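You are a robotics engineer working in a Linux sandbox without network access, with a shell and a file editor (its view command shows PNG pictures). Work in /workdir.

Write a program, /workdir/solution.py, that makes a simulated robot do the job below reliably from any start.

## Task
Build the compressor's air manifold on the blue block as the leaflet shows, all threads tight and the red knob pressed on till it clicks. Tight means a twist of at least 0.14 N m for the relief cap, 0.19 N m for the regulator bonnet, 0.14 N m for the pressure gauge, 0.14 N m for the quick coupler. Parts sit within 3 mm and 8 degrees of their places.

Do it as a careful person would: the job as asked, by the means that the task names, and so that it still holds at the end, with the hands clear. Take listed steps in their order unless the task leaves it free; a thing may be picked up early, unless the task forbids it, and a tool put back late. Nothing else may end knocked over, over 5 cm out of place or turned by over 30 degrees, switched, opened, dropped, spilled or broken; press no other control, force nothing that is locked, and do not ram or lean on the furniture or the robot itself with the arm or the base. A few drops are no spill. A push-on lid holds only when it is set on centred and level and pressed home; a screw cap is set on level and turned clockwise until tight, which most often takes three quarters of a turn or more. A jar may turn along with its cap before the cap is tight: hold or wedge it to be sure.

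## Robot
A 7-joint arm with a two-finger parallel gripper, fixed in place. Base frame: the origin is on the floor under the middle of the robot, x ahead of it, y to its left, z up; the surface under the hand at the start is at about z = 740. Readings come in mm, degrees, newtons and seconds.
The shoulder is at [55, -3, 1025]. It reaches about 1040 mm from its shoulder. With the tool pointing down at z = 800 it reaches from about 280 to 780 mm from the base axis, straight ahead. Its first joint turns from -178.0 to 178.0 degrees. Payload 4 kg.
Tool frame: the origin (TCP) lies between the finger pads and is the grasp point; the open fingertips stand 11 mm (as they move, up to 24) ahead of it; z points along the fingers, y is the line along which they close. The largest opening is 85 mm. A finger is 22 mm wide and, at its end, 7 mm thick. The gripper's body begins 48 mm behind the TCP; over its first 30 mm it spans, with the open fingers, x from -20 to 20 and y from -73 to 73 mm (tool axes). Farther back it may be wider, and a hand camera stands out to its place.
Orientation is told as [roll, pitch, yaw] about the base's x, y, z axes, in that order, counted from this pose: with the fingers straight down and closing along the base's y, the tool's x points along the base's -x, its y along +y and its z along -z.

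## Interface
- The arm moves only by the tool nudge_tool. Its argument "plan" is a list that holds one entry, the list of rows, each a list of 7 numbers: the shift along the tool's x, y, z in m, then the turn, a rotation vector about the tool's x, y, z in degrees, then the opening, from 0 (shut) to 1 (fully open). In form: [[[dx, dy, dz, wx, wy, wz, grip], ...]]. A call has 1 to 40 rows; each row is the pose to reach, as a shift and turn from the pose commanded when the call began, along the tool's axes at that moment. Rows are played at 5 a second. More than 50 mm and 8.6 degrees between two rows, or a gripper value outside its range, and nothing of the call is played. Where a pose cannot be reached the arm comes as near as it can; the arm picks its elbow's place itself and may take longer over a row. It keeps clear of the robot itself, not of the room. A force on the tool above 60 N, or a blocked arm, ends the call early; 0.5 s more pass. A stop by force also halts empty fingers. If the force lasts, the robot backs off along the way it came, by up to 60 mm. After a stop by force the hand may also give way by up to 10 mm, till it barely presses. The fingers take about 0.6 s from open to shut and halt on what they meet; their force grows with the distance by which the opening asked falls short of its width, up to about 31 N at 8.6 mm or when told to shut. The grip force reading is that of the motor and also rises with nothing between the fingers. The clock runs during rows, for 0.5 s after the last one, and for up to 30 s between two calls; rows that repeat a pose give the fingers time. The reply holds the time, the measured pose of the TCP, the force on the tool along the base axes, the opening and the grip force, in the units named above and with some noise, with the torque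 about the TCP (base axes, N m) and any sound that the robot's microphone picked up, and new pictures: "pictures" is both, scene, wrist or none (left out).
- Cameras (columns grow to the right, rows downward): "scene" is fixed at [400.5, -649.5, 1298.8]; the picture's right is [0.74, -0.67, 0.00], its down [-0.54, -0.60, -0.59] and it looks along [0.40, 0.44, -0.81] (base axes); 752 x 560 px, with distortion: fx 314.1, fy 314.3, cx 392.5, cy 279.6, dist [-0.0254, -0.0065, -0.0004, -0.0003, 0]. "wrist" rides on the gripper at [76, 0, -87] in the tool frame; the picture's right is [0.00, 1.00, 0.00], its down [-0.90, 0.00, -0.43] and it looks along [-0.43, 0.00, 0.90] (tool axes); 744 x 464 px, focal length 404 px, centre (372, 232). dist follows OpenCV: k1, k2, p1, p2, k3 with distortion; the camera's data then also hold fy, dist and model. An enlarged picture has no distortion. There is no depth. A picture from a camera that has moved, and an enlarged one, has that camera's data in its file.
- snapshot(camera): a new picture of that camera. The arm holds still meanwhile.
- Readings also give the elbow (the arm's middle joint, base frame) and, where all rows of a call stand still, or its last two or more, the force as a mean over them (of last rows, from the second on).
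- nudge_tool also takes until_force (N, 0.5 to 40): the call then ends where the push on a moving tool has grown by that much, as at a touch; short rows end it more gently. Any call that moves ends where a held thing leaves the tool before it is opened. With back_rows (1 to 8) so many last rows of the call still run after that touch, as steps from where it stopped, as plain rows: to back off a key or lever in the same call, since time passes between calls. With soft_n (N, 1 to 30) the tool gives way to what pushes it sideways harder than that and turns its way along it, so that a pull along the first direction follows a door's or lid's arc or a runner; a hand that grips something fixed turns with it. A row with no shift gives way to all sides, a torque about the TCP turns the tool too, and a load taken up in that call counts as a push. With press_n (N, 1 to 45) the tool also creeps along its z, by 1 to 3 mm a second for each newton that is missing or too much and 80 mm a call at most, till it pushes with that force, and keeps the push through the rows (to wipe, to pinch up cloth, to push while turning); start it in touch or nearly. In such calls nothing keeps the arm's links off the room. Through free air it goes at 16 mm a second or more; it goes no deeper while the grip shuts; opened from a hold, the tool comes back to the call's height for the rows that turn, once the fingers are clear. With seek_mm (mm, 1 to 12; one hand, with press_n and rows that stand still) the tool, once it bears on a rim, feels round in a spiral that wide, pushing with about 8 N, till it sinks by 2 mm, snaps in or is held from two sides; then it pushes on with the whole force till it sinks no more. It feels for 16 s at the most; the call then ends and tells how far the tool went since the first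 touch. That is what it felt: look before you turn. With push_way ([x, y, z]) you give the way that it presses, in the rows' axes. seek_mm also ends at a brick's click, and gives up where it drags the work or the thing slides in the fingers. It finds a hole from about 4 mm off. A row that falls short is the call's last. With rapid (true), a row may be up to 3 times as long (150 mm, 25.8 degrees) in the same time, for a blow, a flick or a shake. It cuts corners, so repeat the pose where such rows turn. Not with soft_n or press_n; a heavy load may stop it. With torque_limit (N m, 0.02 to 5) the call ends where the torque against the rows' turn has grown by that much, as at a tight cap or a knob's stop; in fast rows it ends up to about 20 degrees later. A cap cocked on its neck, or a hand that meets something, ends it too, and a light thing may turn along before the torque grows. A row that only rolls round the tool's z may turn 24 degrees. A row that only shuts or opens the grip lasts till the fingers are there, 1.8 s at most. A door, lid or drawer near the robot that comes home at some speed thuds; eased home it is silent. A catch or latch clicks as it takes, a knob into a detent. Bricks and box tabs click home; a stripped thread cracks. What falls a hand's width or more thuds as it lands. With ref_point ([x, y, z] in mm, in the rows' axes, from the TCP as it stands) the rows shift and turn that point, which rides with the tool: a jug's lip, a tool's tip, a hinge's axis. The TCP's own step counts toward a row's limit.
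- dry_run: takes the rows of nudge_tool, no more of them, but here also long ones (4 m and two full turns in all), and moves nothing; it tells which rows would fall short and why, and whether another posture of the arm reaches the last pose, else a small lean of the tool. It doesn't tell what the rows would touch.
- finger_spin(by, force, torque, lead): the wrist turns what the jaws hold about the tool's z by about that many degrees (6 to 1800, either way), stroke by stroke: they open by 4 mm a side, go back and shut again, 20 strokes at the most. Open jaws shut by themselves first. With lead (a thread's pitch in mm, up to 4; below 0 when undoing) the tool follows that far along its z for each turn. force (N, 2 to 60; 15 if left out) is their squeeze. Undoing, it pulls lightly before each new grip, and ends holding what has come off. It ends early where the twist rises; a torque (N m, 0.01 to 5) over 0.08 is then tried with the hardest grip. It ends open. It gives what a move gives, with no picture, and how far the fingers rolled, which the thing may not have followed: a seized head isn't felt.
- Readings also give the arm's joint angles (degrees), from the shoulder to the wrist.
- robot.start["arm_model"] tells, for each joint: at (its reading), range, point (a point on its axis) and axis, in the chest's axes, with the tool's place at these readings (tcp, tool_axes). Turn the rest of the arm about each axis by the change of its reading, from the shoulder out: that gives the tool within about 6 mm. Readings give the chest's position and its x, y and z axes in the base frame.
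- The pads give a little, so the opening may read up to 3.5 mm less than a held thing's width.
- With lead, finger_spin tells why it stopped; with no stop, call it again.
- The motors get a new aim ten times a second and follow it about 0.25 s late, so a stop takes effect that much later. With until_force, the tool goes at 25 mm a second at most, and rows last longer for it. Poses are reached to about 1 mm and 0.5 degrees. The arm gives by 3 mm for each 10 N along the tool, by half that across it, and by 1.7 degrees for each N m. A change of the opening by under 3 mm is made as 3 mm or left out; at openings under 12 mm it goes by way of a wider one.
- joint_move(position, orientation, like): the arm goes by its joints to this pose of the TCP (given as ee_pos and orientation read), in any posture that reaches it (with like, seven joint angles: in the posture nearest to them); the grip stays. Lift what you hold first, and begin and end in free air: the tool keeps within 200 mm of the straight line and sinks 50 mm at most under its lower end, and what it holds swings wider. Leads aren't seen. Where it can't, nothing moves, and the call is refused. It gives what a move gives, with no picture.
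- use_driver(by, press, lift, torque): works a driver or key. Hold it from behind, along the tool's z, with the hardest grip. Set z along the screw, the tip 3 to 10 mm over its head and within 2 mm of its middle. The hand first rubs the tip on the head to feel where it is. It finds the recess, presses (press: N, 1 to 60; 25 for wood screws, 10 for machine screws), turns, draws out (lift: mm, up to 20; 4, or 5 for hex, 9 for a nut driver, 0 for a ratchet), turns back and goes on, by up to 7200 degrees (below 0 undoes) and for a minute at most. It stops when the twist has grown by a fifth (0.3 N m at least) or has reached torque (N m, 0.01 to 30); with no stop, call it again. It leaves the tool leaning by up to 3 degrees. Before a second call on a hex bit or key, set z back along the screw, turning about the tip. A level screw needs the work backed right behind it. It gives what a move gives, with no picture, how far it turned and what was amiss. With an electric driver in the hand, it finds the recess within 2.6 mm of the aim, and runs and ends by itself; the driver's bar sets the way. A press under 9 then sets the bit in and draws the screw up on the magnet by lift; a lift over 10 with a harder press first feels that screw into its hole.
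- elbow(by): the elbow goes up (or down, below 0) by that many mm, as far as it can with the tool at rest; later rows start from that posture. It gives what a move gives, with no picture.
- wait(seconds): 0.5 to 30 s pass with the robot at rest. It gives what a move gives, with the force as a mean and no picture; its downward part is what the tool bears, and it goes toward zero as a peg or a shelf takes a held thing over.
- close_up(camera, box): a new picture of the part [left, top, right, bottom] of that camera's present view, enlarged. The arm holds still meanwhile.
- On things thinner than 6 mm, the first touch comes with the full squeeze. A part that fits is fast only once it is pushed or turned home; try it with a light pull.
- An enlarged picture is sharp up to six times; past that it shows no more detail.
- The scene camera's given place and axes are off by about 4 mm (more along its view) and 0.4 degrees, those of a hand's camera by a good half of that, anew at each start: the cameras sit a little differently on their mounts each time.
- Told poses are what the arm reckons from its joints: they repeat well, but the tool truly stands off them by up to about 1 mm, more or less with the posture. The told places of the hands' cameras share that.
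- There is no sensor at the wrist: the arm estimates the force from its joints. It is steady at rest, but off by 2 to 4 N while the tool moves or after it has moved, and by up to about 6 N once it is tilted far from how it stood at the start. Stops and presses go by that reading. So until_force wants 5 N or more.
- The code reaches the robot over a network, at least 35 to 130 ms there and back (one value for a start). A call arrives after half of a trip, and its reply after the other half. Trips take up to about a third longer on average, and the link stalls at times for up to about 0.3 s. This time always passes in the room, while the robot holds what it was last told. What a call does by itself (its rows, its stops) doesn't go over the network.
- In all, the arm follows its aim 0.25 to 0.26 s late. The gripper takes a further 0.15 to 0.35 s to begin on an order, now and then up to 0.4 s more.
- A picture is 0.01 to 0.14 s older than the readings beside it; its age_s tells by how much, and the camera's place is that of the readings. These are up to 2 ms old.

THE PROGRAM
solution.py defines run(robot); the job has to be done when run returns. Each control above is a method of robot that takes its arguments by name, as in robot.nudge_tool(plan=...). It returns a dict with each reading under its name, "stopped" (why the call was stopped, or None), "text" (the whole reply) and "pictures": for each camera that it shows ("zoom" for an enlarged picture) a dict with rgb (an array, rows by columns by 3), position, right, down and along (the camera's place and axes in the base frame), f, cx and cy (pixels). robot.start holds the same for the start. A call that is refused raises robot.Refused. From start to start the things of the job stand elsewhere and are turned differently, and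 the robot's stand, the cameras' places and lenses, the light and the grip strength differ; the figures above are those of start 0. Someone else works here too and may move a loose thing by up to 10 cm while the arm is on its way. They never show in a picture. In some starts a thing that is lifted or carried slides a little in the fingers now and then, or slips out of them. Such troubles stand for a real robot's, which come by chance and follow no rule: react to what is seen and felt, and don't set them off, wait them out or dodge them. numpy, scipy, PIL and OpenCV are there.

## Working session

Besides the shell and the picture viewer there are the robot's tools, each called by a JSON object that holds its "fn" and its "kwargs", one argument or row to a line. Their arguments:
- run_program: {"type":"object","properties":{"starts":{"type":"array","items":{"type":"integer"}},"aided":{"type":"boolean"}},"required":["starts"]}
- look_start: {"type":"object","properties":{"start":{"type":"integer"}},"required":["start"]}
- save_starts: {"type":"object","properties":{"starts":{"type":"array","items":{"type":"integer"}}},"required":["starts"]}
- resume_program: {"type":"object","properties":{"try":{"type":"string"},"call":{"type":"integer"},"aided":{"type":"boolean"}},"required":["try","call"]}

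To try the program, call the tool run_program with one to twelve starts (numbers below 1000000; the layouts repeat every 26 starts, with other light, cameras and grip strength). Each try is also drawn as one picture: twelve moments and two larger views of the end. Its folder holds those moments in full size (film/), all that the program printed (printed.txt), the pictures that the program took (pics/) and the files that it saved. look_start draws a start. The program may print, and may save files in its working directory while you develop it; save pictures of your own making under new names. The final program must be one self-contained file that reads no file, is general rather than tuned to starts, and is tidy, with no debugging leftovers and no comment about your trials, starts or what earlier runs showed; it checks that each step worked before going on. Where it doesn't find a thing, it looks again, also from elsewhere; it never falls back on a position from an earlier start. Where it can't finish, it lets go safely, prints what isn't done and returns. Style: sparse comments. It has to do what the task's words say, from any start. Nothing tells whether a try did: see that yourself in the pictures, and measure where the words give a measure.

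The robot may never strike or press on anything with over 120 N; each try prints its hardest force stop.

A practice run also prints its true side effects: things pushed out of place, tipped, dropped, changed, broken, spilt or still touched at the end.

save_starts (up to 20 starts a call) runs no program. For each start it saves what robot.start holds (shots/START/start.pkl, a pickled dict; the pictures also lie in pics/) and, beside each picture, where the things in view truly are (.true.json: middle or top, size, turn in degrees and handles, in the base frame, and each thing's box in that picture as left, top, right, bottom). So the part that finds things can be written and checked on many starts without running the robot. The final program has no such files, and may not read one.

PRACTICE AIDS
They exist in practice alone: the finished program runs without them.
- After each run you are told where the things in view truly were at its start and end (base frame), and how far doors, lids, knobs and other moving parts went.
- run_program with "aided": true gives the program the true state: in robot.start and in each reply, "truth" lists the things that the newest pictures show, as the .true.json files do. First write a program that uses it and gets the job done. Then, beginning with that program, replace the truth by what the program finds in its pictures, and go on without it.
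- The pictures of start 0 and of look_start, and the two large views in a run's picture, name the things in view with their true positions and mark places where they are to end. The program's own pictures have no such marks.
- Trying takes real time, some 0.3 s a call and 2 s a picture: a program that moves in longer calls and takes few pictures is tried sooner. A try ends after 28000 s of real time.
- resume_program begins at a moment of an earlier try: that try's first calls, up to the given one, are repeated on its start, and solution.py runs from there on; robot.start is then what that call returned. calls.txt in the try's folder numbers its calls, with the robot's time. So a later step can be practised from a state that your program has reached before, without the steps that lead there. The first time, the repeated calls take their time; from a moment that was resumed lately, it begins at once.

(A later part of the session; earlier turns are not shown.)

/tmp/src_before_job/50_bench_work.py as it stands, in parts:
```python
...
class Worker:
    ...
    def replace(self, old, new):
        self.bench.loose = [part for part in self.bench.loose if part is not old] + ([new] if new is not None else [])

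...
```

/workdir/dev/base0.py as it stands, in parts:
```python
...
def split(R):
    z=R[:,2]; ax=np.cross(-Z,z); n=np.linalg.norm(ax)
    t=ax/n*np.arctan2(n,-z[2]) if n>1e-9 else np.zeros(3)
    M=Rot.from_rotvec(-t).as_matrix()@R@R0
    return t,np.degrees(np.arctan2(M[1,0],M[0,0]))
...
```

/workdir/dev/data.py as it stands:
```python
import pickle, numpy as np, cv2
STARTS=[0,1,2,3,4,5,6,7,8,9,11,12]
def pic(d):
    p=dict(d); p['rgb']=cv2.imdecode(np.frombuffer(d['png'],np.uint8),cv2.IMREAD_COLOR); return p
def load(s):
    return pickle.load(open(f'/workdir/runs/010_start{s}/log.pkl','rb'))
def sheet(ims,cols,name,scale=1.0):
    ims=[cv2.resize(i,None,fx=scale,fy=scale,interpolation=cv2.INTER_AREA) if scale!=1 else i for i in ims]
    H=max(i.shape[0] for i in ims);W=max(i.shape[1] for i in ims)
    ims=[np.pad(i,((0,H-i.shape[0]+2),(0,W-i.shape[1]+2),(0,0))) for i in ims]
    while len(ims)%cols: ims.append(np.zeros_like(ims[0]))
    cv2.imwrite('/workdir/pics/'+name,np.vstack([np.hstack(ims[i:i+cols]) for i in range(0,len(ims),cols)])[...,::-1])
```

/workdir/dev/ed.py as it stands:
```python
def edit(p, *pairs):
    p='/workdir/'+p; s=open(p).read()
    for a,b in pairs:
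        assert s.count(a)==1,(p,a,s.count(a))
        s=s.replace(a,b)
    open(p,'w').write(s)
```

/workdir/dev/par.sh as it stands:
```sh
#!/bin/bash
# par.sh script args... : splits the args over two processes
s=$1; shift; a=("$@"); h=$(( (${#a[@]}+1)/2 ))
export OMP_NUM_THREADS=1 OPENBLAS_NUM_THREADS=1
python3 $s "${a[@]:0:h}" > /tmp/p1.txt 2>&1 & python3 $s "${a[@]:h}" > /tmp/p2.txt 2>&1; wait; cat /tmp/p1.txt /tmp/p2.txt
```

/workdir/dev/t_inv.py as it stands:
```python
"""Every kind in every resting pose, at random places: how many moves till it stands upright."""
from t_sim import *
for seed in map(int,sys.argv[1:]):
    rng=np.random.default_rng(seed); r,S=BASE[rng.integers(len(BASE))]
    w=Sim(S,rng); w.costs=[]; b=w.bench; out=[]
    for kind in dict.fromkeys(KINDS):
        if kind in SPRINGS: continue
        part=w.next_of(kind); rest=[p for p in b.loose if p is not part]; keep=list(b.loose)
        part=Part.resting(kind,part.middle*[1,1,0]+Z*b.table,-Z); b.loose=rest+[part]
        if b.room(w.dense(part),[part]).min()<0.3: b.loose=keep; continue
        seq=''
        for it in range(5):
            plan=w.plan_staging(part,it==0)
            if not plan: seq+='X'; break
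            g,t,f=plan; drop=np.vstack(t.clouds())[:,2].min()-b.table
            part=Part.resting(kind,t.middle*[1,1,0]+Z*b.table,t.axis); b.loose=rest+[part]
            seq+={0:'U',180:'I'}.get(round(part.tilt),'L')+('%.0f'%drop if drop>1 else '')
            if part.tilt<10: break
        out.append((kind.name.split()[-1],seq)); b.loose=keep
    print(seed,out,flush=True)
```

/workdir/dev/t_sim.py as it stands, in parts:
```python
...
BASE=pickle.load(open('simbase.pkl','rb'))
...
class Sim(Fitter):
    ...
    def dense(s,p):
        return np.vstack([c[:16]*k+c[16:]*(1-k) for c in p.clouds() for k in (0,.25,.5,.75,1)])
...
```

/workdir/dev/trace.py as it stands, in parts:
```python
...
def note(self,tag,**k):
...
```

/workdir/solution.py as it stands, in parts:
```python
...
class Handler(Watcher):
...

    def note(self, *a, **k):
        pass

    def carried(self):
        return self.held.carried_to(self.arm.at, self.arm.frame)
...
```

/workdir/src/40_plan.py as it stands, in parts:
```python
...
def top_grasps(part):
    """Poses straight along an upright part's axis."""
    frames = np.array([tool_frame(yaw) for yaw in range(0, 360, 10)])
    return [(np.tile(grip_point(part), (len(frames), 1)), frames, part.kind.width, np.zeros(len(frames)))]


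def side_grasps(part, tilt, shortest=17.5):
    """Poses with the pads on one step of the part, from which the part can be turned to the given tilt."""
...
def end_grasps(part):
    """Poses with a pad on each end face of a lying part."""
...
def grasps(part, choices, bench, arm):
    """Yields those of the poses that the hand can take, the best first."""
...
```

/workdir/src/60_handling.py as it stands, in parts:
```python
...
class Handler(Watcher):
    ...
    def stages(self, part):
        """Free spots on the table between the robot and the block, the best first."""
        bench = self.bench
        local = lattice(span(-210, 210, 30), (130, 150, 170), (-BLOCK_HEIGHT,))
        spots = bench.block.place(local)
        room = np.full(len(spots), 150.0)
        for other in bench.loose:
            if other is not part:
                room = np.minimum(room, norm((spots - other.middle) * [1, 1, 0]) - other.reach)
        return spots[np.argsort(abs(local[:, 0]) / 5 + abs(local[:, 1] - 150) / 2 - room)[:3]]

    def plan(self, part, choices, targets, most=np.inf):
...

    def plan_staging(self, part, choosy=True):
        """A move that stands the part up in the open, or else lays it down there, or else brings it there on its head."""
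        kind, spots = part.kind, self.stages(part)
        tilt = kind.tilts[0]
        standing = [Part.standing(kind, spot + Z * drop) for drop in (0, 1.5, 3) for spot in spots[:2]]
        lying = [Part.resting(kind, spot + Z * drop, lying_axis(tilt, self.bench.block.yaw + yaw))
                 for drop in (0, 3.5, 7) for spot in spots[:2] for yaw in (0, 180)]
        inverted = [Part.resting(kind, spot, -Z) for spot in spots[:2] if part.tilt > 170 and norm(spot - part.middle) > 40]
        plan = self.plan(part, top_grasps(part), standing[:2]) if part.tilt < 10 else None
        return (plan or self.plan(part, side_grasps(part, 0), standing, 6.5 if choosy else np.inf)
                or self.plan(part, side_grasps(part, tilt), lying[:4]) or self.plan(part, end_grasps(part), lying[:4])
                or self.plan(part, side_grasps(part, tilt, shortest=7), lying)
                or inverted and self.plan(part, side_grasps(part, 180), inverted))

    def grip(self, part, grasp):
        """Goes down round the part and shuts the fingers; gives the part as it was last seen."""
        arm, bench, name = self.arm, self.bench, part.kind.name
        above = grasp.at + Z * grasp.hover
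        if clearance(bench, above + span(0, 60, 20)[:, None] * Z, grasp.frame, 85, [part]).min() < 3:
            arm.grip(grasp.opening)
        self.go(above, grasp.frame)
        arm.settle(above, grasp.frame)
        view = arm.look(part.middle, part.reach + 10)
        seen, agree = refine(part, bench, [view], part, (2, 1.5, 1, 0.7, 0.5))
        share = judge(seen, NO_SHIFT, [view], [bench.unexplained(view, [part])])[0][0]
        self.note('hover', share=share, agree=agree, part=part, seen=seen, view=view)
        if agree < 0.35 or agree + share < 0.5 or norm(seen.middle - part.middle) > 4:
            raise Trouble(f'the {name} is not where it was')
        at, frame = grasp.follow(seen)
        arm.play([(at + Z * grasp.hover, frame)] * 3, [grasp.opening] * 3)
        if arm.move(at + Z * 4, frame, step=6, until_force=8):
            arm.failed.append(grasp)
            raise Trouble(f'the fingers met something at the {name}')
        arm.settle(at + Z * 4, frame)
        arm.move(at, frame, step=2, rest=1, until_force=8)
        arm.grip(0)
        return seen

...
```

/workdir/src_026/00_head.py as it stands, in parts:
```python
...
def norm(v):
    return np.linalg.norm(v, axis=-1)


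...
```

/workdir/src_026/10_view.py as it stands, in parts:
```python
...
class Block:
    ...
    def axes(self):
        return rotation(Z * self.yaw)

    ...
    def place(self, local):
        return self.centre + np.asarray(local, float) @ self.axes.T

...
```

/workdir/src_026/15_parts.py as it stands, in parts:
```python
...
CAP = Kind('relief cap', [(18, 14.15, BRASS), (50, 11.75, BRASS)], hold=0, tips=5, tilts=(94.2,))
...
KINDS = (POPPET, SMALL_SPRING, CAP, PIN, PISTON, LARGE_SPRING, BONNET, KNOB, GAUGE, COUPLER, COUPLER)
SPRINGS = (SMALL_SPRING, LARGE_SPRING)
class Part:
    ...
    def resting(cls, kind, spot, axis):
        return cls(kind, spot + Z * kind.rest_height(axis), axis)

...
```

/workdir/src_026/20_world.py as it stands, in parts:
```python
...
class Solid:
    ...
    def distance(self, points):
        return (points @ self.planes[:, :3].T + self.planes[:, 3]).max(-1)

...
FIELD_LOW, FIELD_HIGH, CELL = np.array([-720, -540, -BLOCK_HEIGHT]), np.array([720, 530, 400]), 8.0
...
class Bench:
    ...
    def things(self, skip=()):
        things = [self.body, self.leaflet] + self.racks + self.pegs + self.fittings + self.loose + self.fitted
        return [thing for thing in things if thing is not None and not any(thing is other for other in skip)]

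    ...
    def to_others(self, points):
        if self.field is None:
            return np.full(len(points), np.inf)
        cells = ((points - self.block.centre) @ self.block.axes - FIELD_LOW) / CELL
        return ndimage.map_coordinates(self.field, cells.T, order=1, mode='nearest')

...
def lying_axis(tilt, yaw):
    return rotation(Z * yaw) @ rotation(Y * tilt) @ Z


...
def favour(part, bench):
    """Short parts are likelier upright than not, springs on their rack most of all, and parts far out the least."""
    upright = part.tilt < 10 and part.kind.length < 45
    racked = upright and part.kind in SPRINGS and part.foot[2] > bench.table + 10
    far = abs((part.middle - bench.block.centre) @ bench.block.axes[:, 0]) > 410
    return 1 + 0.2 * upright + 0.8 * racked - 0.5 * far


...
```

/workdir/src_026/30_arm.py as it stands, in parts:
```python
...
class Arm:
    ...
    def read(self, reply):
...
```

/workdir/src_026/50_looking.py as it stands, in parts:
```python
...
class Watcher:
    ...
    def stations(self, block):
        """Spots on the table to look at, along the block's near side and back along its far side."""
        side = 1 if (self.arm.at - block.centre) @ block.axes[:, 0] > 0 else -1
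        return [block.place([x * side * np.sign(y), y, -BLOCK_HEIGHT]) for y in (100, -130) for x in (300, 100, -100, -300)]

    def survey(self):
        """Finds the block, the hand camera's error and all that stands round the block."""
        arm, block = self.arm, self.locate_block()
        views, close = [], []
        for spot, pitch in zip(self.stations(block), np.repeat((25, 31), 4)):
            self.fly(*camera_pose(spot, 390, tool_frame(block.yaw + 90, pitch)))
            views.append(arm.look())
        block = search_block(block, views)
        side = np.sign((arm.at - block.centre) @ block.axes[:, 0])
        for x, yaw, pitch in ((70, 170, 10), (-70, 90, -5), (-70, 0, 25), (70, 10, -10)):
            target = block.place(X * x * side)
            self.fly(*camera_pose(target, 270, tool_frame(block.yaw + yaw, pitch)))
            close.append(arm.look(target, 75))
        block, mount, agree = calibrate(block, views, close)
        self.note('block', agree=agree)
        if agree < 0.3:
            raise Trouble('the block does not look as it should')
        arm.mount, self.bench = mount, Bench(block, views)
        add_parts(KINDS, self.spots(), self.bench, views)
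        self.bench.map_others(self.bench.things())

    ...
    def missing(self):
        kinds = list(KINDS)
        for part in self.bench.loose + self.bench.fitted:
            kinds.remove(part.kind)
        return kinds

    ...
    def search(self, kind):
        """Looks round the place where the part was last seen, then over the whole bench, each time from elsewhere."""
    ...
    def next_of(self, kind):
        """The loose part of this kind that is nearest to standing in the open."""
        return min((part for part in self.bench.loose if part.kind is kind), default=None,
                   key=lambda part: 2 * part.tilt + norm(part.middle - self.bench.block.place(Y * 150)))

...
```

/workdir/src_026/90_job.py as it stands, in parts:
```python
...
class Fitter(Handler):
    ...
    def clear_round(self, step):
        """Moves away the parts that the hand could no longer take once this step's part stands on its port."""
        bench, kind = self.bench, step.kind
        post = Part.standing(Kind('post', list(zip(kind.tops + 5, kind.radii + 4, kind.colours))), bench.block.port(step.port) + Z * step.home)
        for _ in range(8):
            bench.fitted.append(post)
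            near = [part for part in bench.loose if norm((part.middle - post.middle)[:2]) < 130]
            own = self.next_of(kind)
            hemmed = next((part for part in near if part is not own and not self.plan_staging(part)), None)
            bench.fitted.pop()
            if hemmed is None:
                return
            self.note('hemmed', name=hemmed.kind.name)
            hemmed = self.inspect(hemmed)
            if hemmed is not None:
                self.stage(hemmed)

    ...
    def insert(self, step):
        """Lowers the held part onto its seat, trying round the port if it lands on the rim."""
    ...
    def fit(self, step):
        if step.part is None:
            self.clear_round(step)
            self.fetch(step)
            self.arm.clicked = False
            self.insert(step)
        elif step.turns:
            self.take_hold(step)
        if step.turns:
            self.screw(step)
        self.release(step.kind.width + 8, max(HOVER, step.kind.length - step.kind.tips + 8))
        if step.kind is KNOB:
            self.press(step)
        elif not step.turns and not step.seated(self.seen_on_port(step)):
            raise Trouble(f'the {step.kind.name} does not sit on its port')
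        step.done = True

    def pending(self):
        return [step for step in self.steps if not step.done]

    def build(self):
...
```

```bash
cd /workdir/dev && cat > t_inv3.py <<'EOF'
from t_sim import *
seed,kind=5,CAP
rng=np.random.default_rng(seed); r,S=BASE[rng.integers(len(BASE))]
w=Sim(S,rng); w.costs=[]; b=w.bench; b.loose=[]; arm=w.arm
for kind in dict.fromkeys(KINDS):
    if kind in SPRINGS and 0: continue
    print(kind.name)
    for x in (-210,-120,0,120,210):
        row=[]
        for yaw in (0,180,90,270):
            part=Part.resting(kind,b.block.place([x,150,-36]),lying_axis(kind.tilts[0],b.block.yaw+yaw)); b.loose=[part]
            g=next(grasps(part,side_grasps(part,0),b,arm),None)
            row.append(None if g is None else round(g.cost,1))
        print('  ',x,row)
EOF
python3 t_inv3.py
```

```text
relief poppet
   -210 [np.float64(8.8), None, np.float64(10.1), np.float64(9.2)]
   -120 [np.float64(8.7), np.float64(8.3), None, None]
   0 [np.float64(8.6), np.float64(8.3), None, None]
   120 [np.float64(8.6), np.float64(8.3), None, None]
   210 [None, np.float64(8.3), None, np.float64(8.6)]
small spring
   -210 [np.float64(8.3), np.float64(7.9), np.float64(9.0), np.float64(8.0)]
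   -120 [np.float64(8.2), np.float64(7.9), None, np.float64(8.0)]
   0 [np.float64(8.2), np.float64(7.9), None, np.float64(8.0)]
   120 [np.float64(8.2), np.float64(7.9), None, np.float64(9.4)]
   210 [None, np.float64(7.9), None, np.float64(8.0)]
relief cap
   -210 [np.float64(5.1), np.float64(5.6), np.float64(5.8), np.float64(4.8)]
   -120 [np.float64(5.0), np.float64(4.7), np.float64(8.2), np.float64(4.8)]
   0 [np.float64(5.0), np.float64(4.7), None, np.float64(4.8)]
   120 [np.float64(5.0), np.float64(4.7), None, np.float64(5.7)]
   210 [None, np.float64(4.7), None, np.float64(4.8)]
valve pin
   -210 [np.float64(6.2), np.float64(5.8), np.float64(6.8), np.float64(5.9)]
   -120 [np.float64(6.1), np.float64(5.8), np.float64(10.4), np.float64(5.9)]
   0 [np.float64(6.0), np.float64(5.8), None, np.float64(5.9)]
   120 [np.float64(6.0), np.float64(5.8), None, np.float64(9.7)]
   210 [np.float64(9.9), np.float64(5.8), None, np.float64(5.9)]
regulator piston
   -210 [np.float64(3.7), np.float64(3.5), np.float64(4.4), np.float64(3.5)]
   -120 [np.float64(3.6), np.float64(3.3), np.float64(5.6), np.float64(3.6)]
   0 [np.float64(3.5), np.float64(3.3), np.float64(11.0), np.float64(3.6)]
   120 [np.float64(3.5), np.float64(3.3), None, np.float64(3.6)]
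   210 [np.float64(3.8), np.float64(3.3), np.float64(10.1), np.float64(3.5)]
large spring
   -210 [np.float64(5.0), np.float64(4.7), np.float64(5.7), np.float64(4.8)]
   -120 [np.float64(4.9), np.float64(4.6), np.float64(9.1), np.float64(4.8)]
   0 [np.float64(4.9), np.float64(4.6), None, np.float64(4.8)]
   120 [np.float64(4.9), np.float64(4.6), None, np.float64(4.8)]
   210 [np.float64(5.0), np.float64(4.6), None, np.float64(4.7)]
regulator bonnet
   -210 [np.float64(5.2), None, np.float64(5.9), np.float64(5.6)]
   -120 [np.float64(5.0), np.float64(4.7), np.float64(7.8), np.float64(7.1)]
   0 [np.float64(4.9), np.float64(4.7), None, None]
   120 [np.float64(4.9), np.float64(4.7), None, None]
   210 [np.float64(5.6), np.float64(4.7), np.float64(9.1), np.float64(4.9)]
regulator knob
   -210 [np.float64(3.7), np.float64(3.4), np.float64(4.4), np.float64(3.5)]
   -120 [np.float64(3.6), np.float64(3.2), np.float64(5.2), np.float64(3.5)]
   0 [np.float64(3.5), np.float64(3.2), np.float64(10.8), np.float64(3.5)]
   120 [np.float64(3.5), np.float64(3.2), None, np.float64(3.5)]
   210 [np.float64(4.4), np.float64(3.2), np.float64(10.0), np.float64(3.4)]
pressure gauge
   -210 [np.float64(3.8), np.float64(3.5), np.float64(4.5), np.float64(3.6)]
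   -120 [np.float64(3.7), np.float64(3.4), np.float64(5.2), np.float64(3.7)]
   0 [np.float64(3.6), np.float64(3.4), np.float64(8.4), np.float64(3.7)]
   120 [np.float64(3.6), np.float64(3.4), None, np.float64(3.7)]
   210 [np.float64(3.8), np.float64(3.4), np.float64(7.4), np.float64(3.5)]
quick coupler
   -210 [np.float64(5.0), np.float64(4.8), np.float64(5.7), np.float64(4.8)]
   -120 [np.float64(4.9), np.float64(4.6), np.float64(7.8), np.float64(4.9)]
   0 [np.float64(4.8), np.float64(4.6), None, np.float64(4.9)]
   120 [np.float64(4.8), np.float64(4.6), None, np.float64(7.4)]
   210 [np.float64(7.3), np.float64(4.6), None, np.float64(4.7)]
```

```bash
cd /workdir && python3 - <<'EOF'
import re
s=open('src/60_handling.py').read()
a=s.index('    def plan_staging'); b=s.index('    def grip(self, part, grasp)')
s=s[:a]+'''    def plan_staging(self, part, choosy=True):
        """A move that stands the part up in the open, or else lays it down there, or else brings it there on its head."""
        kind, spots, block = part.kind, self.stages(part)[:2], self.bench.block
        tilt = kind.tilts[0]

        def lying(drops, turns):
            # With its top toward the middle of the bench, a part leaves the hand most room to stand it up.
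            return [Part.resting(kind, spot + Z * drop, lying_axis(tilt, block.yaw + turn + 180 * (block.along(spot) > 0)))
                    for drop in drops for spot in spots for turn in turns]

        standing = [Part.standing(kind, spot + Z * drop) for drop in (0, 1.5, 3) for spot in spots]
        inverted = [Part.resting(kind, spot, -Z) for spot in spots if part.tilt > 170 and norm(spot - part.middle) > 40]
        plan = self.plan(part, top_grasps(part), standing[:2]) if part.tilt < 10 else None
        return (plan or self.plan(part, side_grasps(part, 0), standing, 6.5 if choosy else np.inf)
                or self.plan(part, side_grasps(part, tilt), lying([0], [0]))
                or self.plan(part, side_grasps(part, tilt) + end_grasps(part), lying([0], [0, 180]))
                or self.plan(part, side_grasps(part, tilt, shortest=7), lying([0, 3.5, 7], [0, 180]))
                or inverted and self.plan(part, side_grasps(part, 180), inverted))

'''+s[b:]
open('src/60_handling.py','w').write(s)
EOF
cat src/10_view.py
```

```text
# ---------------------------------------------------------------- pictures

class View:
    """A picture with its camera; mount is the hand camera's error (shift and turn in its own axes)."""

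    def __init__(self, picture, mount=np.zeros(6), gap=None):
        self.f, self.cx, self.cy = picture['f'], picture['cx'], picture['cy']
        self.rgb = np.ascontiguousarray(picture['rgb'][..., :3])
        if picture.get('dist') is not None:
            lens = np.array([[self.f, 0, self.cx], [0, picture.get('fy', self.f), self.cy], [0, 0, 1]])
            self.rgb = cv2.undistort(self.rgb, lens, np.array(picture['dist'], float))
        self.height, self.width = self.rgb.shape[:2]
        self.told_at = np.array(picture['position'], float)
        axes = np.column_stack([picture['right'], picture['down'], picture['along']])
        self.told_axes = Rotation.from_matrix(axes).as_matrix()
        self.set_mount(mount)
        self.tone = cv2.GaussianBlur(self.rgb.astype(np.float32), (0, 0), 0.8)
        self.free, self.stripes = np.ones((self.height, self.width), bool), {}
        if gap is not None:
            self.mask_fingers(gap)

    def set_mount(self, mount):
        self.at = self.told_at + self.told_axes @ mount[:3]
        self.axes = self.told_axes @ rotation(mount[3:])

    def mask_fingers(self, gap):
        along = unit(CAMERA_ALONG)
        tool = self.told_axes @ np.array([Y, np.cross(along, Y), along])
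        tcp = self.told_at - tool @ CAMERA_AT
        mask = np.zeros((self.height, self.width), np.uint8)
        for link in finger_links(gap, grow=0.4):
            self.cover(mask, tcp + link @ tool.T)
        self.free = mask == 0

    def project(self, points):
        local = (points - self.at) @ self.axes
        return local[..., :2] / np.maximum(local[..., 2:], 1.0) * self.f + [self.cx, self.cy]

    def scale(self, point):
        return self.f / np.maximum((point - self.at) @ self.axes[:, 2], 1.0)

    def on_level(self, pixels, z):
        flat = (np.asarray(pixels, float) - [self.cx, self.cy]) / self.f
        rays = np.concatenate([flat, np.ones_like(flat[..., :1])], -1) @ self.axes.T
        return self.at + rays * ((z - self.at[2]) / np.minimum(rays[..., 2:], -1e-3))

    def lookup(self, pixels):
        """Rows, columns and whether the pixels are in sight."""
        u, v = np.rint(pixels[..., 0]).astype(int), np.rint(pixels[..., 1]).astype(int)
        inside = (u >= 1) & (u < self.width - 1) & (v >= 1) & (v < self.height - 1)
        u, v = np.clip(u, 0, self.width - 1), np.clip(v, 0, self.height - 1)
        return v, u, inside & self.free[v, u]

    def shades(self):
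        """Redness, blueness and lightness on a logarithmic scale."""
        logs = np.log(self.tone + 6)
        return np.dstack([logs[..., 0] - logs[..., 1], logs[..., 2] - logs[..., 1], logs.max(-1)])

    def colours(self, table):
        """Each pixel's material, judged against the table's shade."""
        shades = self.shades()
        like_table = self.free & (abs(shades[..., :2] - table[:2]).max(-1) < 0.06)
        if like_table.mean() > 0.1:
            table = np.median(shades[like_table][::7], 0)
        red, blue, light = cv2.split(shades - table)
        tests = [(~self.free, KNOWN), ((red > 0.45) & (blue > -0.22), RED),
                 ((red > 0.03) & (blue < -0.12 - 0.85 * red), BRASS), ((blue > 0.15) & (red < -0.05), BLUE),
                 (light < -1.45, BLACK), (red - blue > 0.21, WOOD), (self.tone[..., 0] > 245, WHITE), (red + blue < 0.1, TABLE),
                 (light < -0.5, BLACK), (light > 0.3, WHITE)]
        return np.select(*zip(*tests), STEEL).astype(np.uint8)

    def striped(self, point):
        """Where the picture has stripes as fine as the small spring's coils at this point."""
        size = int(max(7, 5.5 * self.scale(point))) | 1
        if size not in self.stripes:
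            light = np.log(cv2.GaussianBlur(self.rgb.mean(-1, dtype=np.float32), (0, 0), max(0.5, size / 40)) + 6)
            wide, narrow = (cv2.getStructuringElement(cv2.MORPH_ELLIPSE, (int(k) | 1,) * 2) for k in (size, 0.7 * size))
            ripple = cv2.morphologyEx(light, cv2.MORPH_CLOSE, wide) - cv2.morphologyEx(light, cv2.MORPH_OPEN, wide)
            rough = ripple > np.interp(size, (7, 25), (0.09, 0.22))
            self.stripes[size] = cv2.morphologyEx(rough.astype(np.uint8), cv2.MORPH_OPEN, narrow) > 0
        return self.stripes[size]

    def cover(self, mask, points, value=1):
        """Fills the outline of a convex cloud of points."""
        points = points[(points - self.at) @ self.axes[:, 2] > 20]
        if len(points) > 2:
            cv2.fillConvexPoly(mask, cv2.convexHull(self.project(points).round().astype(np.int32)), value)

    def find_edges(self, points, tangents, reach):
        """The strongest edge near each model point: its offset in mm, its strength and the offset's gradient."""
        pixels = self.project(points)
        along = unit(self.project(points + 0.05 * tangents) - pixels)
        normal = np.column_stack([-along[:, 1], along[:, 0]])
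        scale = self.scale(points)
        reach = max(reach * np.median(scale), 1.5)
        steps = np.arange(-np.ceil(reach) - 2, np.ceil(reach) + 2.1, 0.5)
        line = pixels[:, None] + normal[:, None] * steps[:, None]
        profile = 0
        for side in (-1.5, 0.0, 1.5):
            at = (line + side * along[:, None]).astype(np.float32)
            profile = profile + cv2.remap(self.tone, at[..., 0], at[..., 1], cv2.INTER_LINEAR) / 3
        change = profile[:, 2:] - profile[:, :-2]
        grey = change.mean(-1, keepdims=True)
        slope = np.sqrt(grey[..., 0] ** 2 + 3 * ((change - grey) ** 2).sum(-1))
        slope = slope * self.lookup(line[:, 1:-1])[2]
        left, mid, right = slope[:, :-2], slope[:, 1:-1], slope[:, 2:]
        steps = steps[2:-2]
        merit = np.sqrt(mid) * np.exp(-0.5 * (steps / reach) ** 2) * (mid >= left) * (mid > right) * (left * right > 0)
        rows, best = np.arange(len(points)), merit.argmax(1)
        a, b, c = left[rows, best], mid[rows, best], right[rows, best]
        offset = steps[best] + 0.25 * (a - c) / np.minimum(a - 2 * b + c, -1e-6)
        found = (merit[rows, best] > 0) & self.lookup(pixels)[2]
        flat = (pixels - [self.cx, self.cy]) / self.f
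        gradient = np.column_stack([normal, -(normal * flat).sum(1)]) @ self.axes.T
        return np.where(found, offset / scale, 0.0), b * found, gradient


def table_shade(views):
    """The commonest shade in the views."""
    shades = np.vstack([view.shades()[view.free][::11] for view in views])
    shade = np.median(shades, 0)
    for _ in range(5):
        shade = np.median(shades[abs(shades[:, :2] - shade[:2]).max(1) < 0.06], 0)
    return shade


def circle(centre, radius, count=48):
    angles = np.arange(count) * 360.0 / count
    return centre + radius * heading(angles), heading(angles + 90)


def robust_solve(jacobian, offset, weight, reach, prior, pull):
    """Reweighted least squares step with a Gaussian prior."""
    step = np.zeros(jacobian.shape[1])
    for _ in range(5):
        w = weight / (1 + ((offset - jacobian @ step) / (0.4 * reach)) ** 2) ** 2
        step = np.linalg.solve((jacobian * w[:, None]).T @ jacobian + prior, (jacobian.T * w) @ offset + prior @ pull)
    return step


# ---------------------------------------------------------------- the block

class Block:
    """Middle of the top face, and the heading from the couplers' end to the relief valve's."""

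    def __init__(self, centre, yaw):
        self.centre, self.yaw = np.array(centre, float), yaw

    @property
    def axes(self):
        return rotation(Z * self.yaw)

    @property
    def table(self):
        return self.centre[2] - BLOCK_HEIGHT

    def place(self, local):
        return self.centre + np.asarray(local, float) @ self.axes.T

    def port(self, name):
        return self.place(X * PORTS[name][0])

    def edges(self):
        pieces = [circle(np.array([along, 0, height]), radius) for along, height, radius in PORTS.values()]
        for side in (-1, 1):
            for run, across, k in ((X, Y, 0), (Y, X, 1)):
                steps = span(2 - BLOCK_HALF[k], BLOCK_HALF[k] - 2, 2.0)[:, None]
                pieces.append((steps * run + side * BLOCK_HALF[1 - k] * across, np.tile(run, (len(steps), 1))))
        points, tangents = (np.vstack(p) for p in zip(*pieces))
        return self.place(points), tangents @ self.axes.T


def blue_mask(rgb):
    r, g, b = cv2.split(cv2.GaussianBlur(rgb.astype(np.float32), (0, 0), 1.0))
    return (b > 1.3 * r + 8) & (b > 1.08 * g)


def spot_block(view):
    """A first guess of the block from a picture that shows all of it."""
    level = TABLE_GUESS + BLOCK_HEIGHT
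    blue = blue_mask(view.rgb)
    labels, count = ndimage.label(ndimage.binary_opening(blue))
    best, best_miss = None, 45.0
    for index in np.nonzero(np.bincount(labels.ravel())[1:] > 150)[0] + 1:
        pixels = np.argwhere(labels == index)[:, ::-1]
        flat = view.on_level(pixels, level)[:, :2].astype(np.float32)
        corners = cv2.boxPoints(cv2.minAreaRect(flat))
        length, width = sorted((corners[1] - corners[0], corners[2] - corners[1]), key=norm, reverse=True)
        middle = np.append(corners.mean(0), level)
        # The sides show too and shift the outline toward the camera.
        skirt = (middle - view.at) * BLOCK_HEIGHT / (view.at[2] - level + BLOCK_HEIGHT) * [1, 1, 0]
        miss = sum(abs(norm(side) - 2 * half - abs(unit(side) @ skirt[:2]))
                   for side, half in ((length, BLOCK_HALF[0]), (width, BLOCK_HALF[1])))
        if miss < best_miss:
            best, best_miss = Block(middle + skirt / 2, float(yaw_of(length))), miss
    if best is not None:
        cups = [circle(best.place([side * PORTS['regulator'][0], 0, 8]), 13)[0] for side in (1, -1)]
        covered = [blue[view.lookup(view.project(cup))[:2]].mean() for cup in cups]
        best.yaw += 180 * (covered[0] > covered[1])
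    return best


def search_block(block, views):
    """The best of the fits from a spread of first guesses."""
    guesses = [Block(block.place(shift), block.yaw) for shift in lattice(span(-40, 40, 10), (-10, 0, 10), (0,))]
    fits = [fit_block(guess, views, np.zeros(6), (8, 5, 3, 2, 1), mount_slack=(2.5, 0.3)) for guess in guesses]
    return max(fits, key=lambda fit: fit[2])[0]


def calibrate(block, views, close):
    """The block and the camera's mount that agree best with the close views, which are taken from all sides."""
    fits = []
    for shift in lattice((0, -4, 4), (0, -4, 4), (0,)):
        guess = Block(block.centre + views[0].told_axes @ shift * [1, 1, 0], block.yaw)
        found, mount, _ = fit_block(guess, close, np.append(shift, np.zeros(3)), (6, 5, 4, 3, 2), (30, 30, 1, 1), (2.5, 0.01))
        found, mount, _ = fit_block(found, views + close, mount, (3, 3, 2, 2, 1.5, 1, 0.7, 0.5), mount_slack=(2.5, 0.3))
        fits.append((found, mount, np.mean([fit_block(found, [view], mount, (1,), (1e-3,) * 4)[2] for view in close])))
    block, mount, agree = max(fits, key=lambda fit: fit[2])
    for view in views:
        view.set_mount(mount)
    return block, mount, agree


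def fit_block(block, views, mount, reaches, slack=(30, 30, 3, 10), mount_slack=(1e-3, 1e-3), hidden=None):
    """Fits the block, and the camera's mount with it, to the edges; gives the share of edges that agree."""
    block, mount = Block(block.centre, block.yaw), np.array(mount, float)
    prior = np.diag(1 / np.concatenate([slack, np.repeat(mount_slack, 3)]) ** 2)
    moved = np.zeros(10)
    for reach in reaches:
        points, tangents = block.edges()
        rows = []
        for view in views:
            view.set_mount(mount)
            offset, strength, gradient = view.find_edges(points, tangents, reach)
            turn = np.radians(np.cross(points - block.centre, gradient)[:, 2])
            swing = np.radians(np.cross(points - view.at, gradient))
            weight = strength / (strength + 6) * min(1.0, view.scale(block.centre) / 3)
            seen = view.lookup(view.project(points))[2]
            if hidden is not None:
                seen &= ~hidden(view.at, points)
            rows.append(np.column_stack([gradient, turn, -gradient @ view.axes, -swing @ view.axes, offset, weight])[seen])
        rows = np.vstack(rows)
        step = robust_solve(rows[:, :10], rows[:, 10], rows[:, 11], reach, prior, -moved)
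        moved += step
        block.centre += step[:3]
        block.yaw += step[3]
        mount += step[4:]
    for view in views:
        view.set_mount(mount)
    agree = (abs(rows[:, 10] - rows[:, :10] @ step) < 0.5) & (rows[:, 11] > 0.1)
    return block, mount, agree.mean() if len(rows) > 60 else 0.0
```

```bash
cd /workdir && grep -n "centre) @" src/*.py; python3 - <<'EOF'
import sys; sys.path.insert(0,'/workdir/dev')
from ed import edit
edit('src/10_view.py',
('''    def port(self, name):
''','''    def local(self, points):
        return (points - self.centre) @ self.axes

    def port(self, name):
'''))
edit('src/20_world.py',
("((points - self.block.centre) @ self.block.axes - FIELD_LOW)","(self.block.local(points) - FIELD_LOW)"),
("abs((part.middle - bench.block.centre) @ bench.block.axes[:, 0]) > 410","abs(bench.block.local(part.middle)[0]) > 410"))
edit('src/50_looking.py',
("(self.arm.at - block.centre) @ block.axes[:, 0] > 0","block.local(self.arm.at)[0] > 0"),
("np.sign((arm.at - block.centre) @ block.axes[:, 0])","np.sign(block.local(arm.at)[0])"))
edit('src/60_handling.py',
("block.along(spot) > 0","block.local(spot)[0] > 0"),
('''                or self.plan(part, side_grasps(part, tilt), lying([0], [0]))
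                or self.plan(part, side_grasps(part, tilt) + end_grasps(part), lying([0], [0, 180]))
''','''                or self.plan(part, side_grasps(part, tilt), lying([0], [0]))
                or self.plan(part, end_grasps(part), lying([0], [0, 180]))
'''))
edit('src/90_job.py',
('''        """Moves away the parts that the hand could no longer take once this step's part stands on its port."""
''','''        """Moves away the parts that lie at the port, or that the hand could no longer take once the step's part is on it."""
'''),
('''            hemmed = next((part for part in near if part is not own and not self.plan_staging(part)), None)
''','''            hemmed = next((part for part in near if part is not own and (at_port(part) or not self.plan_staging(part))), None)
'''),
('''        for _ in range(8):
            bench.fitted.append(post)
''','''
        def at_port(part):
            return part.middle[2] > bench.block.centre[2] and post.distance(part.core).min() < part.kind.radius + 25

        for _ in range(8):
            bench.fitted.append(post)
'''),
('''        if step.part is None:
            self.clear_round(step)
''','''        if step.part is None:
            if step.kind in self.missing():
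                self.search(step.kind)
            self.clear_round(step)
'''))
EOF
cd dev; ./par.sh t_inv.py 1 2 3 4 5 6 7 8 9 10 11 12
```

```text
src/20_world.py:102:        cells = ((points - self.block.centre) @ self.block.axes - FIELD_LOW) / CELL
src/20_world.py:226:    far = abs((part.middle - bench.block.centre) @ bench.block.axes[:, 0]) > 410
src/50_looking.py:72:        side = 1 if (self.arm.at - block.centre) @ block.axes[:, 0] > 0 else -1
src/50_looking.py:83:        side = np.sign((arm.at - block.centre) @ block.axes[:, 0])
1 [('poppet', 'L7U2'), ('cap', 'LU'), ('pin', 'IX'), ('piston', 'ILU'), ('bonnet', 'X'), ('knob', 'L7U'), ('gauge', 'LU'), ('coupler', 'LU')]
2 [('poppet', 'IL7U2'), ('cap', 'LU'), ('pin', 'LU'), ('piston', 'LU'), ('bonnet', 'LU'), ('knob', 'LU'), ('gauge', 'LU'), ('coupler', 'LU')]
3 [('poppet', 'IL7U2'), ('cap', 'LU'), ('pin', 'L7U'), ('piston', 'LU'), ('bonnet', 'X'), ('knob', 'LU'), ('gauge', 'ILU'), ('coupler', 'LU')]
4 [('poppet', 'X'), ('cap', 'LU'), ('pin', 'L4U'), ('piston', 'LU'), ('bonnet', 'X'), ('knob', 'LU'), ('gauge', 'LU'), ('coupler', 'LU')]
5 [('poppet', 'L7U2'), ('cap', 'LU'), ('pin', 'L4U'), ('piston', 'L7U'), ('bonnet', 'X'), ('knob', 'LU'), ('gauge', 'LU'), ('coupler', 'IL4U')]
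6 [('poppet', 'IL7U2'), ('cap', 'LU'), ('pin', 'L7U'), ('piston', 'LU'), ('bonnet', 'X'), ('knob', 'LU'), ('gauge', 'LU'), ('coupler', 'LU')]
7 [('poppet', 'IL7U2'), ('cap', 'LU'), ('pin', 'L7U'), ('piston', 'LU'), ('bonnet', 'X'), ('knob', 'LU'), ('gauge', 'LU'), ('coupler', 'LU')]
8 [('poppet', 'L7U2'), ('cap', 'LU'), ('pin', 'L7U'), ('piston', 'LU'), ('bonnet', 'LU'), ('knob', 'LU'), ('gauge', 'LU'), ('coupler', 'LU')]
9 [('poppet', 'L7U2'), ('cap', 'LU'), ('pin', 'L7U'), ('piston', 'LU'), ('bonnet', 'X'), ('knob', 'LU'), ('gauge', 'ILU'), ('coupler', 'LU')]
10 [('poppet', 'IL7U2'), ('cap', 'LU'), ('pin', 'L7U'), ('piston', 'LU'), ('bonnet', 'X'), ('knob', 'LU'), ('gauge', 'LU'), ('coupler', 'L7U')]
11 [('poppet', 'L7U2'), ('cap', 'LU'), ('pin', 'L7U'), ('piston', 'LU'), ('bonnet', 'X'), ('knob', 'ILU'), ('gauge', 'LU'), ('coupler', 'LU')]
12 [('poppet', 'IL7U2'), ('cap', 'LU'), ('pin', 'L7U'), ('piston', 'LU'), ('bonnet', 'X'), ('knob', 'LU'), ('gauge', 'LU'), ('coupler', 'LU')]
```

```bash
cd /workdir && python3 - <<'EOF'
import sys; sys.path.insert(0,'/workdir/dev')
from ed import edit
edit('src/60_handling.py',
('''                or self.plan(part, side_grasps(part, tilt), lying([0], [0]))
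''','''                or self.plan(part, side_grasps(part, tilt), lying([0], [0]))
                or self.plan(part, side_grasps(part, tilt), lying([0], [180]))
'''),
('''        """Free spots on the table between the robot and the block, the best first."""
''','''        """Two free spots, well apart, on the table between the robot and the block, the better first."""
'''),
('''        return spots[np.argsort(abs(local[:, 0]) / 5 + abs(local[:, 1] - 150) / 2 - room)[:3]]
''','''        spots = spots[np.argsort(abs(local[:, 0]) / 5 + abs(local[:, 1] - 150) / 2 - room)]
        return spots[0], spots[norm(spots - spots[0]) > 85][0]
'''),
("self.stages(part)[:2], self.bench.block","self.stages(part), self.bench.block"))
EOF
cd dev; ./par.sh t_inv.py 1 2 3 4 5 6 7 8 9 10 11 12
```

```text
1 [('poppet', 'L7U2'), ('cap', 'LU'), ('pin', 'IL7U'), ('piston', 'ILU'), ('bonnet', 'X'), ('knob', 'LU'), ('gauge', 'LU'), ('coupler', 'LU')]
2 [('poppet', 'IL7U2'), ('cap', 'LU'), ('pin', 'IL7U'), ('piston', 'LU'), ('bonnet', 'LU'), ('knob', 'LU'), ('gauge', 'LU'), ('coupler', 'LU')]
3 [('poppet', 'IL7U2'), ('cap', 'LU'), ('pin', 'L7U'), ('piston', 'LU'), ('bonnet', 'X'), ('knob', 'LU'), ('gauge', 'ILU'), ('coupler', 'LU')]
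4 [('poppet', 'X'), ('cap', 'LU'), ('pin', 'L4U'), ('piston', 'LU'), ('bonnet', 'X'), ('knob', 'LU'), ('gauge', 'LU'), ('coupler', 'LU')]
5 [('poppet', 'L7U2'), ('cap', 'LU'), ('pin', 'L4U'), ('piston', 'LU'), ('bonnet', 'X'), ('knob', 'LU'), ('gauge', 'LU'), ('coupler', 'LU')]
6 [('poppet', 'IL7U2'), ('cap', 'LU'), ('pin', 'L7U'), ('piston', 'LU'), ('bonnet', 'X'), ('knob', 'LU'), ('gauge', 'LU'), ('coupler', 'LU')]
7 [('poppet', 'IL7U2'), ('cap', 'LU'), ('pin', 'L7U'), ('piston', 'LU'), ('bonnet', 'X'), ('knob', 'LU'), ('gauge', 'LU'), ('coupler', 'LU')]
8 [('poppet', 'L7U2'), ('cap', 'LU'), ('pin', 'L7U'), ('piston', 'LU'), ('bonnet', 'LU'), ('knob', 'LU'), ('gauge', 'LU'), ('coupler', 'LU')]
9 [('poppet', 'IIIII'), ('cap', 'LU'), ('pin', 'L7U'), ('piston', 'LU'), ('bonnet', 'X'), ('knob', 'LU'), ('gauge', 'ILU'), ('coupler', 'LU')]
10 [('poppet', 'IL7U2'), ('cap', 'LU'), ('pin', 'L7U'), ('piston', 'LU'), ('bonnet', 'X'), ('knob', 'LU'), ('gauge', 'LU'), ('coupler', 'L4U')]
11 [('poppet', 'L7U2'), ('cap', 'LU'), ('pin', 'L7U'), ('piston', 'LU'), ('bonnet', 'X'), ('knob', 'ILU'), ('gauge', 'LU'), ('coupler', 'LU')]
12 [('poppet', 'IL7U2'), ('cap', 'LU'), ('pin', 'L7U'), ('piston', 'LU'), ('bonnet', 'X'), ('knob', 'LU'), ('gauge', 'LU'), ('coupler', 'LU')]
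```

```bash
cd /workdir/dev && time ./par.sh t_sim.py $(seq 100 139) 2>&1 | cut -c1-230
```

```text
100 023_start39 ok grips 19 maxcost (np.float64(4.9), 'regulator bonnet') reach 0 {} 13s
101 019_start5 ok grips 19 maxcost (np.float64(13.3), 'quick coupler') reach 0 {} 9s
102 019_start8 ok grips 21 maxcost (np.float64(14.0), 'relief poppet') reach 0 {} 38s
103 023_start14 ok grips 20 maxcost (np.float64(9.4), 'quick coupler') reach 0 {} 9s
104 023_start17 ok grips 19 maxcost (np.float64(5.4), 'pressure gauge') reach 0 {} 15s
105 019_start4 ok grips 17 maxcost (np.float64(10.4), 'quick coupler') reach 0 {} 30s
106 023_start14 ok grips 22 maxcost (np.float64(5.3), 'regulator bonnet') reach 0 {} 17s
107 019_start11 ok grips 20 maxcost (np.float64(6.8), 'regulator bonnet') reach 0 {} 39s
108 019_start0 ok grips 20 maxcost (np.float64(9.8), 'regulator bonnet') reach 0 {} 13s
109 023_start14 FAIL there is no way to take the quick coupler grips 14 maxcost (np.float64(4.9), 'relief cap') reach 0 {'T:there is no way to take the quick coupler': 8} 40s
110 023_start15 ok grips 17 maxcost (np.float64(6.3), 'quick coupler') reach 0 {} 10s
111 019_start9 ok grips 21 maxcost (np.float64(8.3), 'relief poppet') reach 0 {} 13s
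112 019_start2 ok grips 19 maxcost (np.float64(6.7), 'quick coupler') reach 0 {} 19s
113 019_start4 ok grips 21 maxcost (np.float64(8.4), 'relief poppet') reach 0 {} 11s
114 019_start12 ok grips 16 maxcost (np.float64(5.4), 'quick coupler') reach 0 {} 10s
115 023_start16 ok grips 20 maxcost (np.float64(8.6), 'relief poppet') reach 0 {} 22s
116 019_start3 ok grips 20 maxcost (np.float64(9.2), 'relief poppet') reach 0 {} 15s
117 019_start12 ok grips 19 maxcost (np.float64(7.7), 'quick coupler') reach 0 {} 14s
118 019_start7 ok grips 18 maxcost (np.float64(5.6), 'regulator bonnet') reach 0 {'drag quick coupler': 1} 9s
119 019_start8 FAIL there is no way to take the relief cap grips 3 maxcost (np.float64(5.2), 'relief poppet') reach 0 {'T:there is no way to take the relief cap': 8} 11s
120 019_start5 ok grips 22 maxcost (np.float64(9.7), 'quick coupler') reach 0 {} 11s
121 019_start4 ok grips 20 maxcost (np.float64(5.0), 'quick coupler') reach 0 {} 9s
122 023_start41 ok grips 20 maxcost (np.float64(6.6), 'relief cap') reach 0 {} 14s
123 019_start0 ok grips 17 maxcost (np.float64(5.6), 'relief cap') reach 0 {} 7s
124 023_start42 ok grips 18 maxcost (np.float64(13.6), 'quick coupler') reach 0 {} 8s
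125 019_start8 ok grips 21 maxcost (np.float64(9.7), 'quick coupler') reach 0 {} 34s
126 019_start5 ok grips 20 maxcost (np.float64(8.9), 'quick coupler') reach 0 {} 12s
127 023_start13 ok grips 18 maxcost (np.float64(7.8), 'quick coupler') reach 0 {} 11s
128 023_start18 ok grips 20 maxcost (np.float64(8.9), 'quick coupler') reach 0 {} 9s
129 023_start14 ok grips 20 maxcost (np.float64(6.4), 'relief cap') reach 0 {} 12s
130 023_start18 ok grips 18 maxcost (np.float64(6.3), 'quick coupler') reach 0 {} 9s
131 019_start9 ok grips 17 maxcost (np.float64(12.4), 'quick coupler') reach 0 {} 10s
132 023_start41 ok grips 21 maxcost (np.float64(9.7), 'relief poppet') reach 0 {} 26s
133 023_start13 ok grips 17 maxcost (np.float64(7.9), 'quick coupler') reach 0 {} 11s
134 023_start39 ok grips 19 maxcost (np.float64(4.8), 'quick coupler') reach 0 {} 9s
135 019_start9 ok grips 19 maxcost (np.float64(7.8), 'relief cap') reach 0 {} 20s
136 023_start44 ok grips 19 maxcost (np.float64(5.1), 'relief cap') reach 0 {} 10s
137 019_start9 ok grips 24 maxcost (np.float64(8.4), 'relief poppet') reach 0 {} 10s
138 023_start16 ok grips 19 maxcost (np.float64(6.8), 'quick coupler') reach 0 {} 9s
139 019_start8 ok grips 20 maxcost (np.float64(6.6), 'quick coupler') reach 0 {} 79s
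real	5m59.061s
user	11m8.611s
sys	0m3.933s
```

```bash
cd /workdir/dev && cat > t_fail.py <<'EOF'
from t_sim import *
for seed in map(int,sys.argv[1:]):
    rng=np.random.default_rng(seed); r,S=BASE[rng.integers(len(BASE))]
    w=Sim(S,rng); w.costs=[]; b=w.bench
    try: w.build()
    except Trouble as t: print(seed,t)
    part=w.next_of(w.pending()[0].kind); D=w.dense(part)
    print(' part',b.block.local(part.middle).round(),(part.axis@b.block.axes).round(2),'reach',norm(part.middle[:2]).round())
    print(' others',b.to_others(D).min().round(1),'leaflet',b.leaflet.distance(D).min().round(1),b.block.local(b.leaflet.corners).round().tolist())
    print(' near',[(getattr(getattr(t,'kind',None),'name','solid'),b.block.local(t.middle).round().tolist(),t.distance(D).min().round(1)) for t in b.things([part]) if t.distance(D).min()<40])
EOF
./par.sh t_fail.py 109 119
```

```text
109 there is no way to take the quick coupler
 part [-449.   -6.  -23.] [ 1.   -0.03  0.  ] reach 721.0
 others 1.5 leaflet 206.3 [[-211.0, -209.0, -36.0], [-206.0, -344.0, 230.0], [-204.0, -402.0, -36.0], [209.0, -195.0, -36.0], [214.0, -329.0, 230.0], [216.0, -387.0, -36.0]]
 near []
119 there is no way to take the relief cap
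 part [ 251. -281.  -22.] [-0.24 -0.97 -0.07] reach 894.0
 others 51.8 leaflet 0.6 [[-192.0, -211.0, -36.0], [-186.0, -346.0, 230.0], [-183.0, -404.0, -36.0], [228.0, -191.0, -36.0], [234.0, -326.0, 230.0], [237.0, -384.0, -36.0]]
 near [('solid', [23.0, -311.0, 53.0], np.float64(0.6))]
```

```bash
cd /workdir && cat > build.sh <<'EOF'
#!/bin/bash
# ./build.sh -> final (dev hooks stripped); ./build.sh dev/trace.py [...] -> with hooks and extras
cd /workdir
if [ -n "$1" ]; then cat src/*.py "$@" > solution.py
else cat src/*.py | python3 -c "
import sys,re
s=sys.stdin.read()
s=s.replace('    def note(self, *a, **k):\n        pass\n\n','')
s=re.sub(r'(?m)^ *self\.note\(.*\n','',s)
s=re.sub(r'\n+(# -----)',r'\n\n\n\1',s)
s=re.sub(r'\n{4,}','\n\n\n',s)
sys.stdout.write(s.rstrip()+'\n')" > solution.py; fi
python3 -m py_compile solution.py && wc -l solution.py
EOF
./build.sh && cat > dev/lint.py <<'EOF'
import ast,sys,re
src=open('/workdir/solution.py').read(); tree=ast.parse(src)
for f in ast.walk(tree):
    if isinstance(f,ast.FunctionDef):
        st={n.id for n in ast.walk(f) if isinstance(n,ast.Name) and isinstance(n.ctx,ast.Store)}|{a.arg for a in f.args.args}
        ld={n.id for n in ast.walk(f) if isinstance(n,ast.Name) and isinstance(n.ctx,ast.Load)}
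        un=st-ld-{'_','self','cls'}
        if un: print('unused',f.name,un)
        if len(re.findall(r'\b'+f.name+r'\b',src))<2 and f.name not in('run','__init__'): print('dead',f.name)
top={n.id for s in tree.body if isinstance(s,ast.Assign) for n in ast.walk(s) if isinstance(n,ast.Name) and isinstance(n.ctx,ast.Store)}
top|={a.asname or a.name for s in tree.body if isinstance(s,(ast.Import,ast.ImportFrom)) for a in s.names}
for t in top:
    if len(re.findall(r'\b'+t+r'\b',src))<2: print('dead top',t)
attrs={n.attr for n in ast.walk(tree) if isinstance(n,ast.Attribute) and isinstance(n.ctx,ast.Store)}-{n.attr for n in ast.walk(tree) if isinstance(n,ast.Attribute) and isinstance(n.ctx,ast.Load)}
print('attrs never read',attrs)
print('long',[(i+1,len(l)) for i,l in enumerate(src.split('\n')) if len(l)>135])
print([l.strip() for l in src.split('\n') if '#' in l and '-----' not in l])
EOF
python3 dev/lint.py
```

```text
1968 solution.py
unused spot_block {'count'}
attrs never read {'force'}
long [(932, 137), (1182, 139), (1294, 136), (1749, 143)]
['# Lengths are in mm, angles in degrees, forces in N, torques in N m.', "# Ports: place along the block, height and radius of the mouth's edge.", '# The sides show too and shift the outline toward the camera.', "# The fixture, measured from the middle of the block's top: spans of boxes, then feet, heights and radii of studs.", "# How well each colour in the picture (columns) bears out a material (rows); the first row is for a part's surroundings.", '# What each colour counts as where it is striped: the wire, or what shows between the coils.', "# The small spring's coils give edges that fit an upright outline however it lies.", '# With its top toward the middle of the bench, a part leaves the hand most room to stand it up.', '#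 Only a tall part shows enough of itself to tell a shift along the pads from one down them.']
```

```bash
cd /workdir && sed -n '932p;1182p;1294p;1749p' solution.py; grep -n "force" dev/trace.py dev/lib.py | cut -c1-200
```

```text
        self.clicked |= any(word in line for line in reply['text'].split('\n') if line.startswith('heard') for word in ('snap', 'click'))
        cost = cost + np.maximum(arm.strain(ats, frames), arm.strain(ats + Z * 55, frames)) + (angle_between(frames[..., 2], -Z) / 55) ** 2
            arm.read(self.robot.joint_move(position=at.tolist(), orientation=orientation.tolist(), like=[bearing, 20, 0, 90, 0, 70, 0]))
        post = Part.standing(Kind('post', list(zip(kind.tops + 5, kind.radii + 4, kind.colours))), bench.block.port(step.port) + Z * step.home)
dev/trace.py:59:    log('pick',part.kind.name,'cost',g.cost,'lean',round(angle_between(g.frame[:,2],-Z)),'slant',round(angle_between(g.held.axis,-Z)),'w',g.width,'gap',self.arm.gap,'grip',_T['reply'][
dev/trace.py:79:        log('insert',k['step'].kind.name,'shift',k['shift'][:2],'off',arm.at-k['at'],'foot',self.carried().foot[2]-k['step'].block.centre[2]-k['step'].seat,arm.force); keep(tag,self,at
dev/trace.py:82:    elif tag=='press': log('press',arm.at-k['top'],arm.force,arm.clicked)
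```

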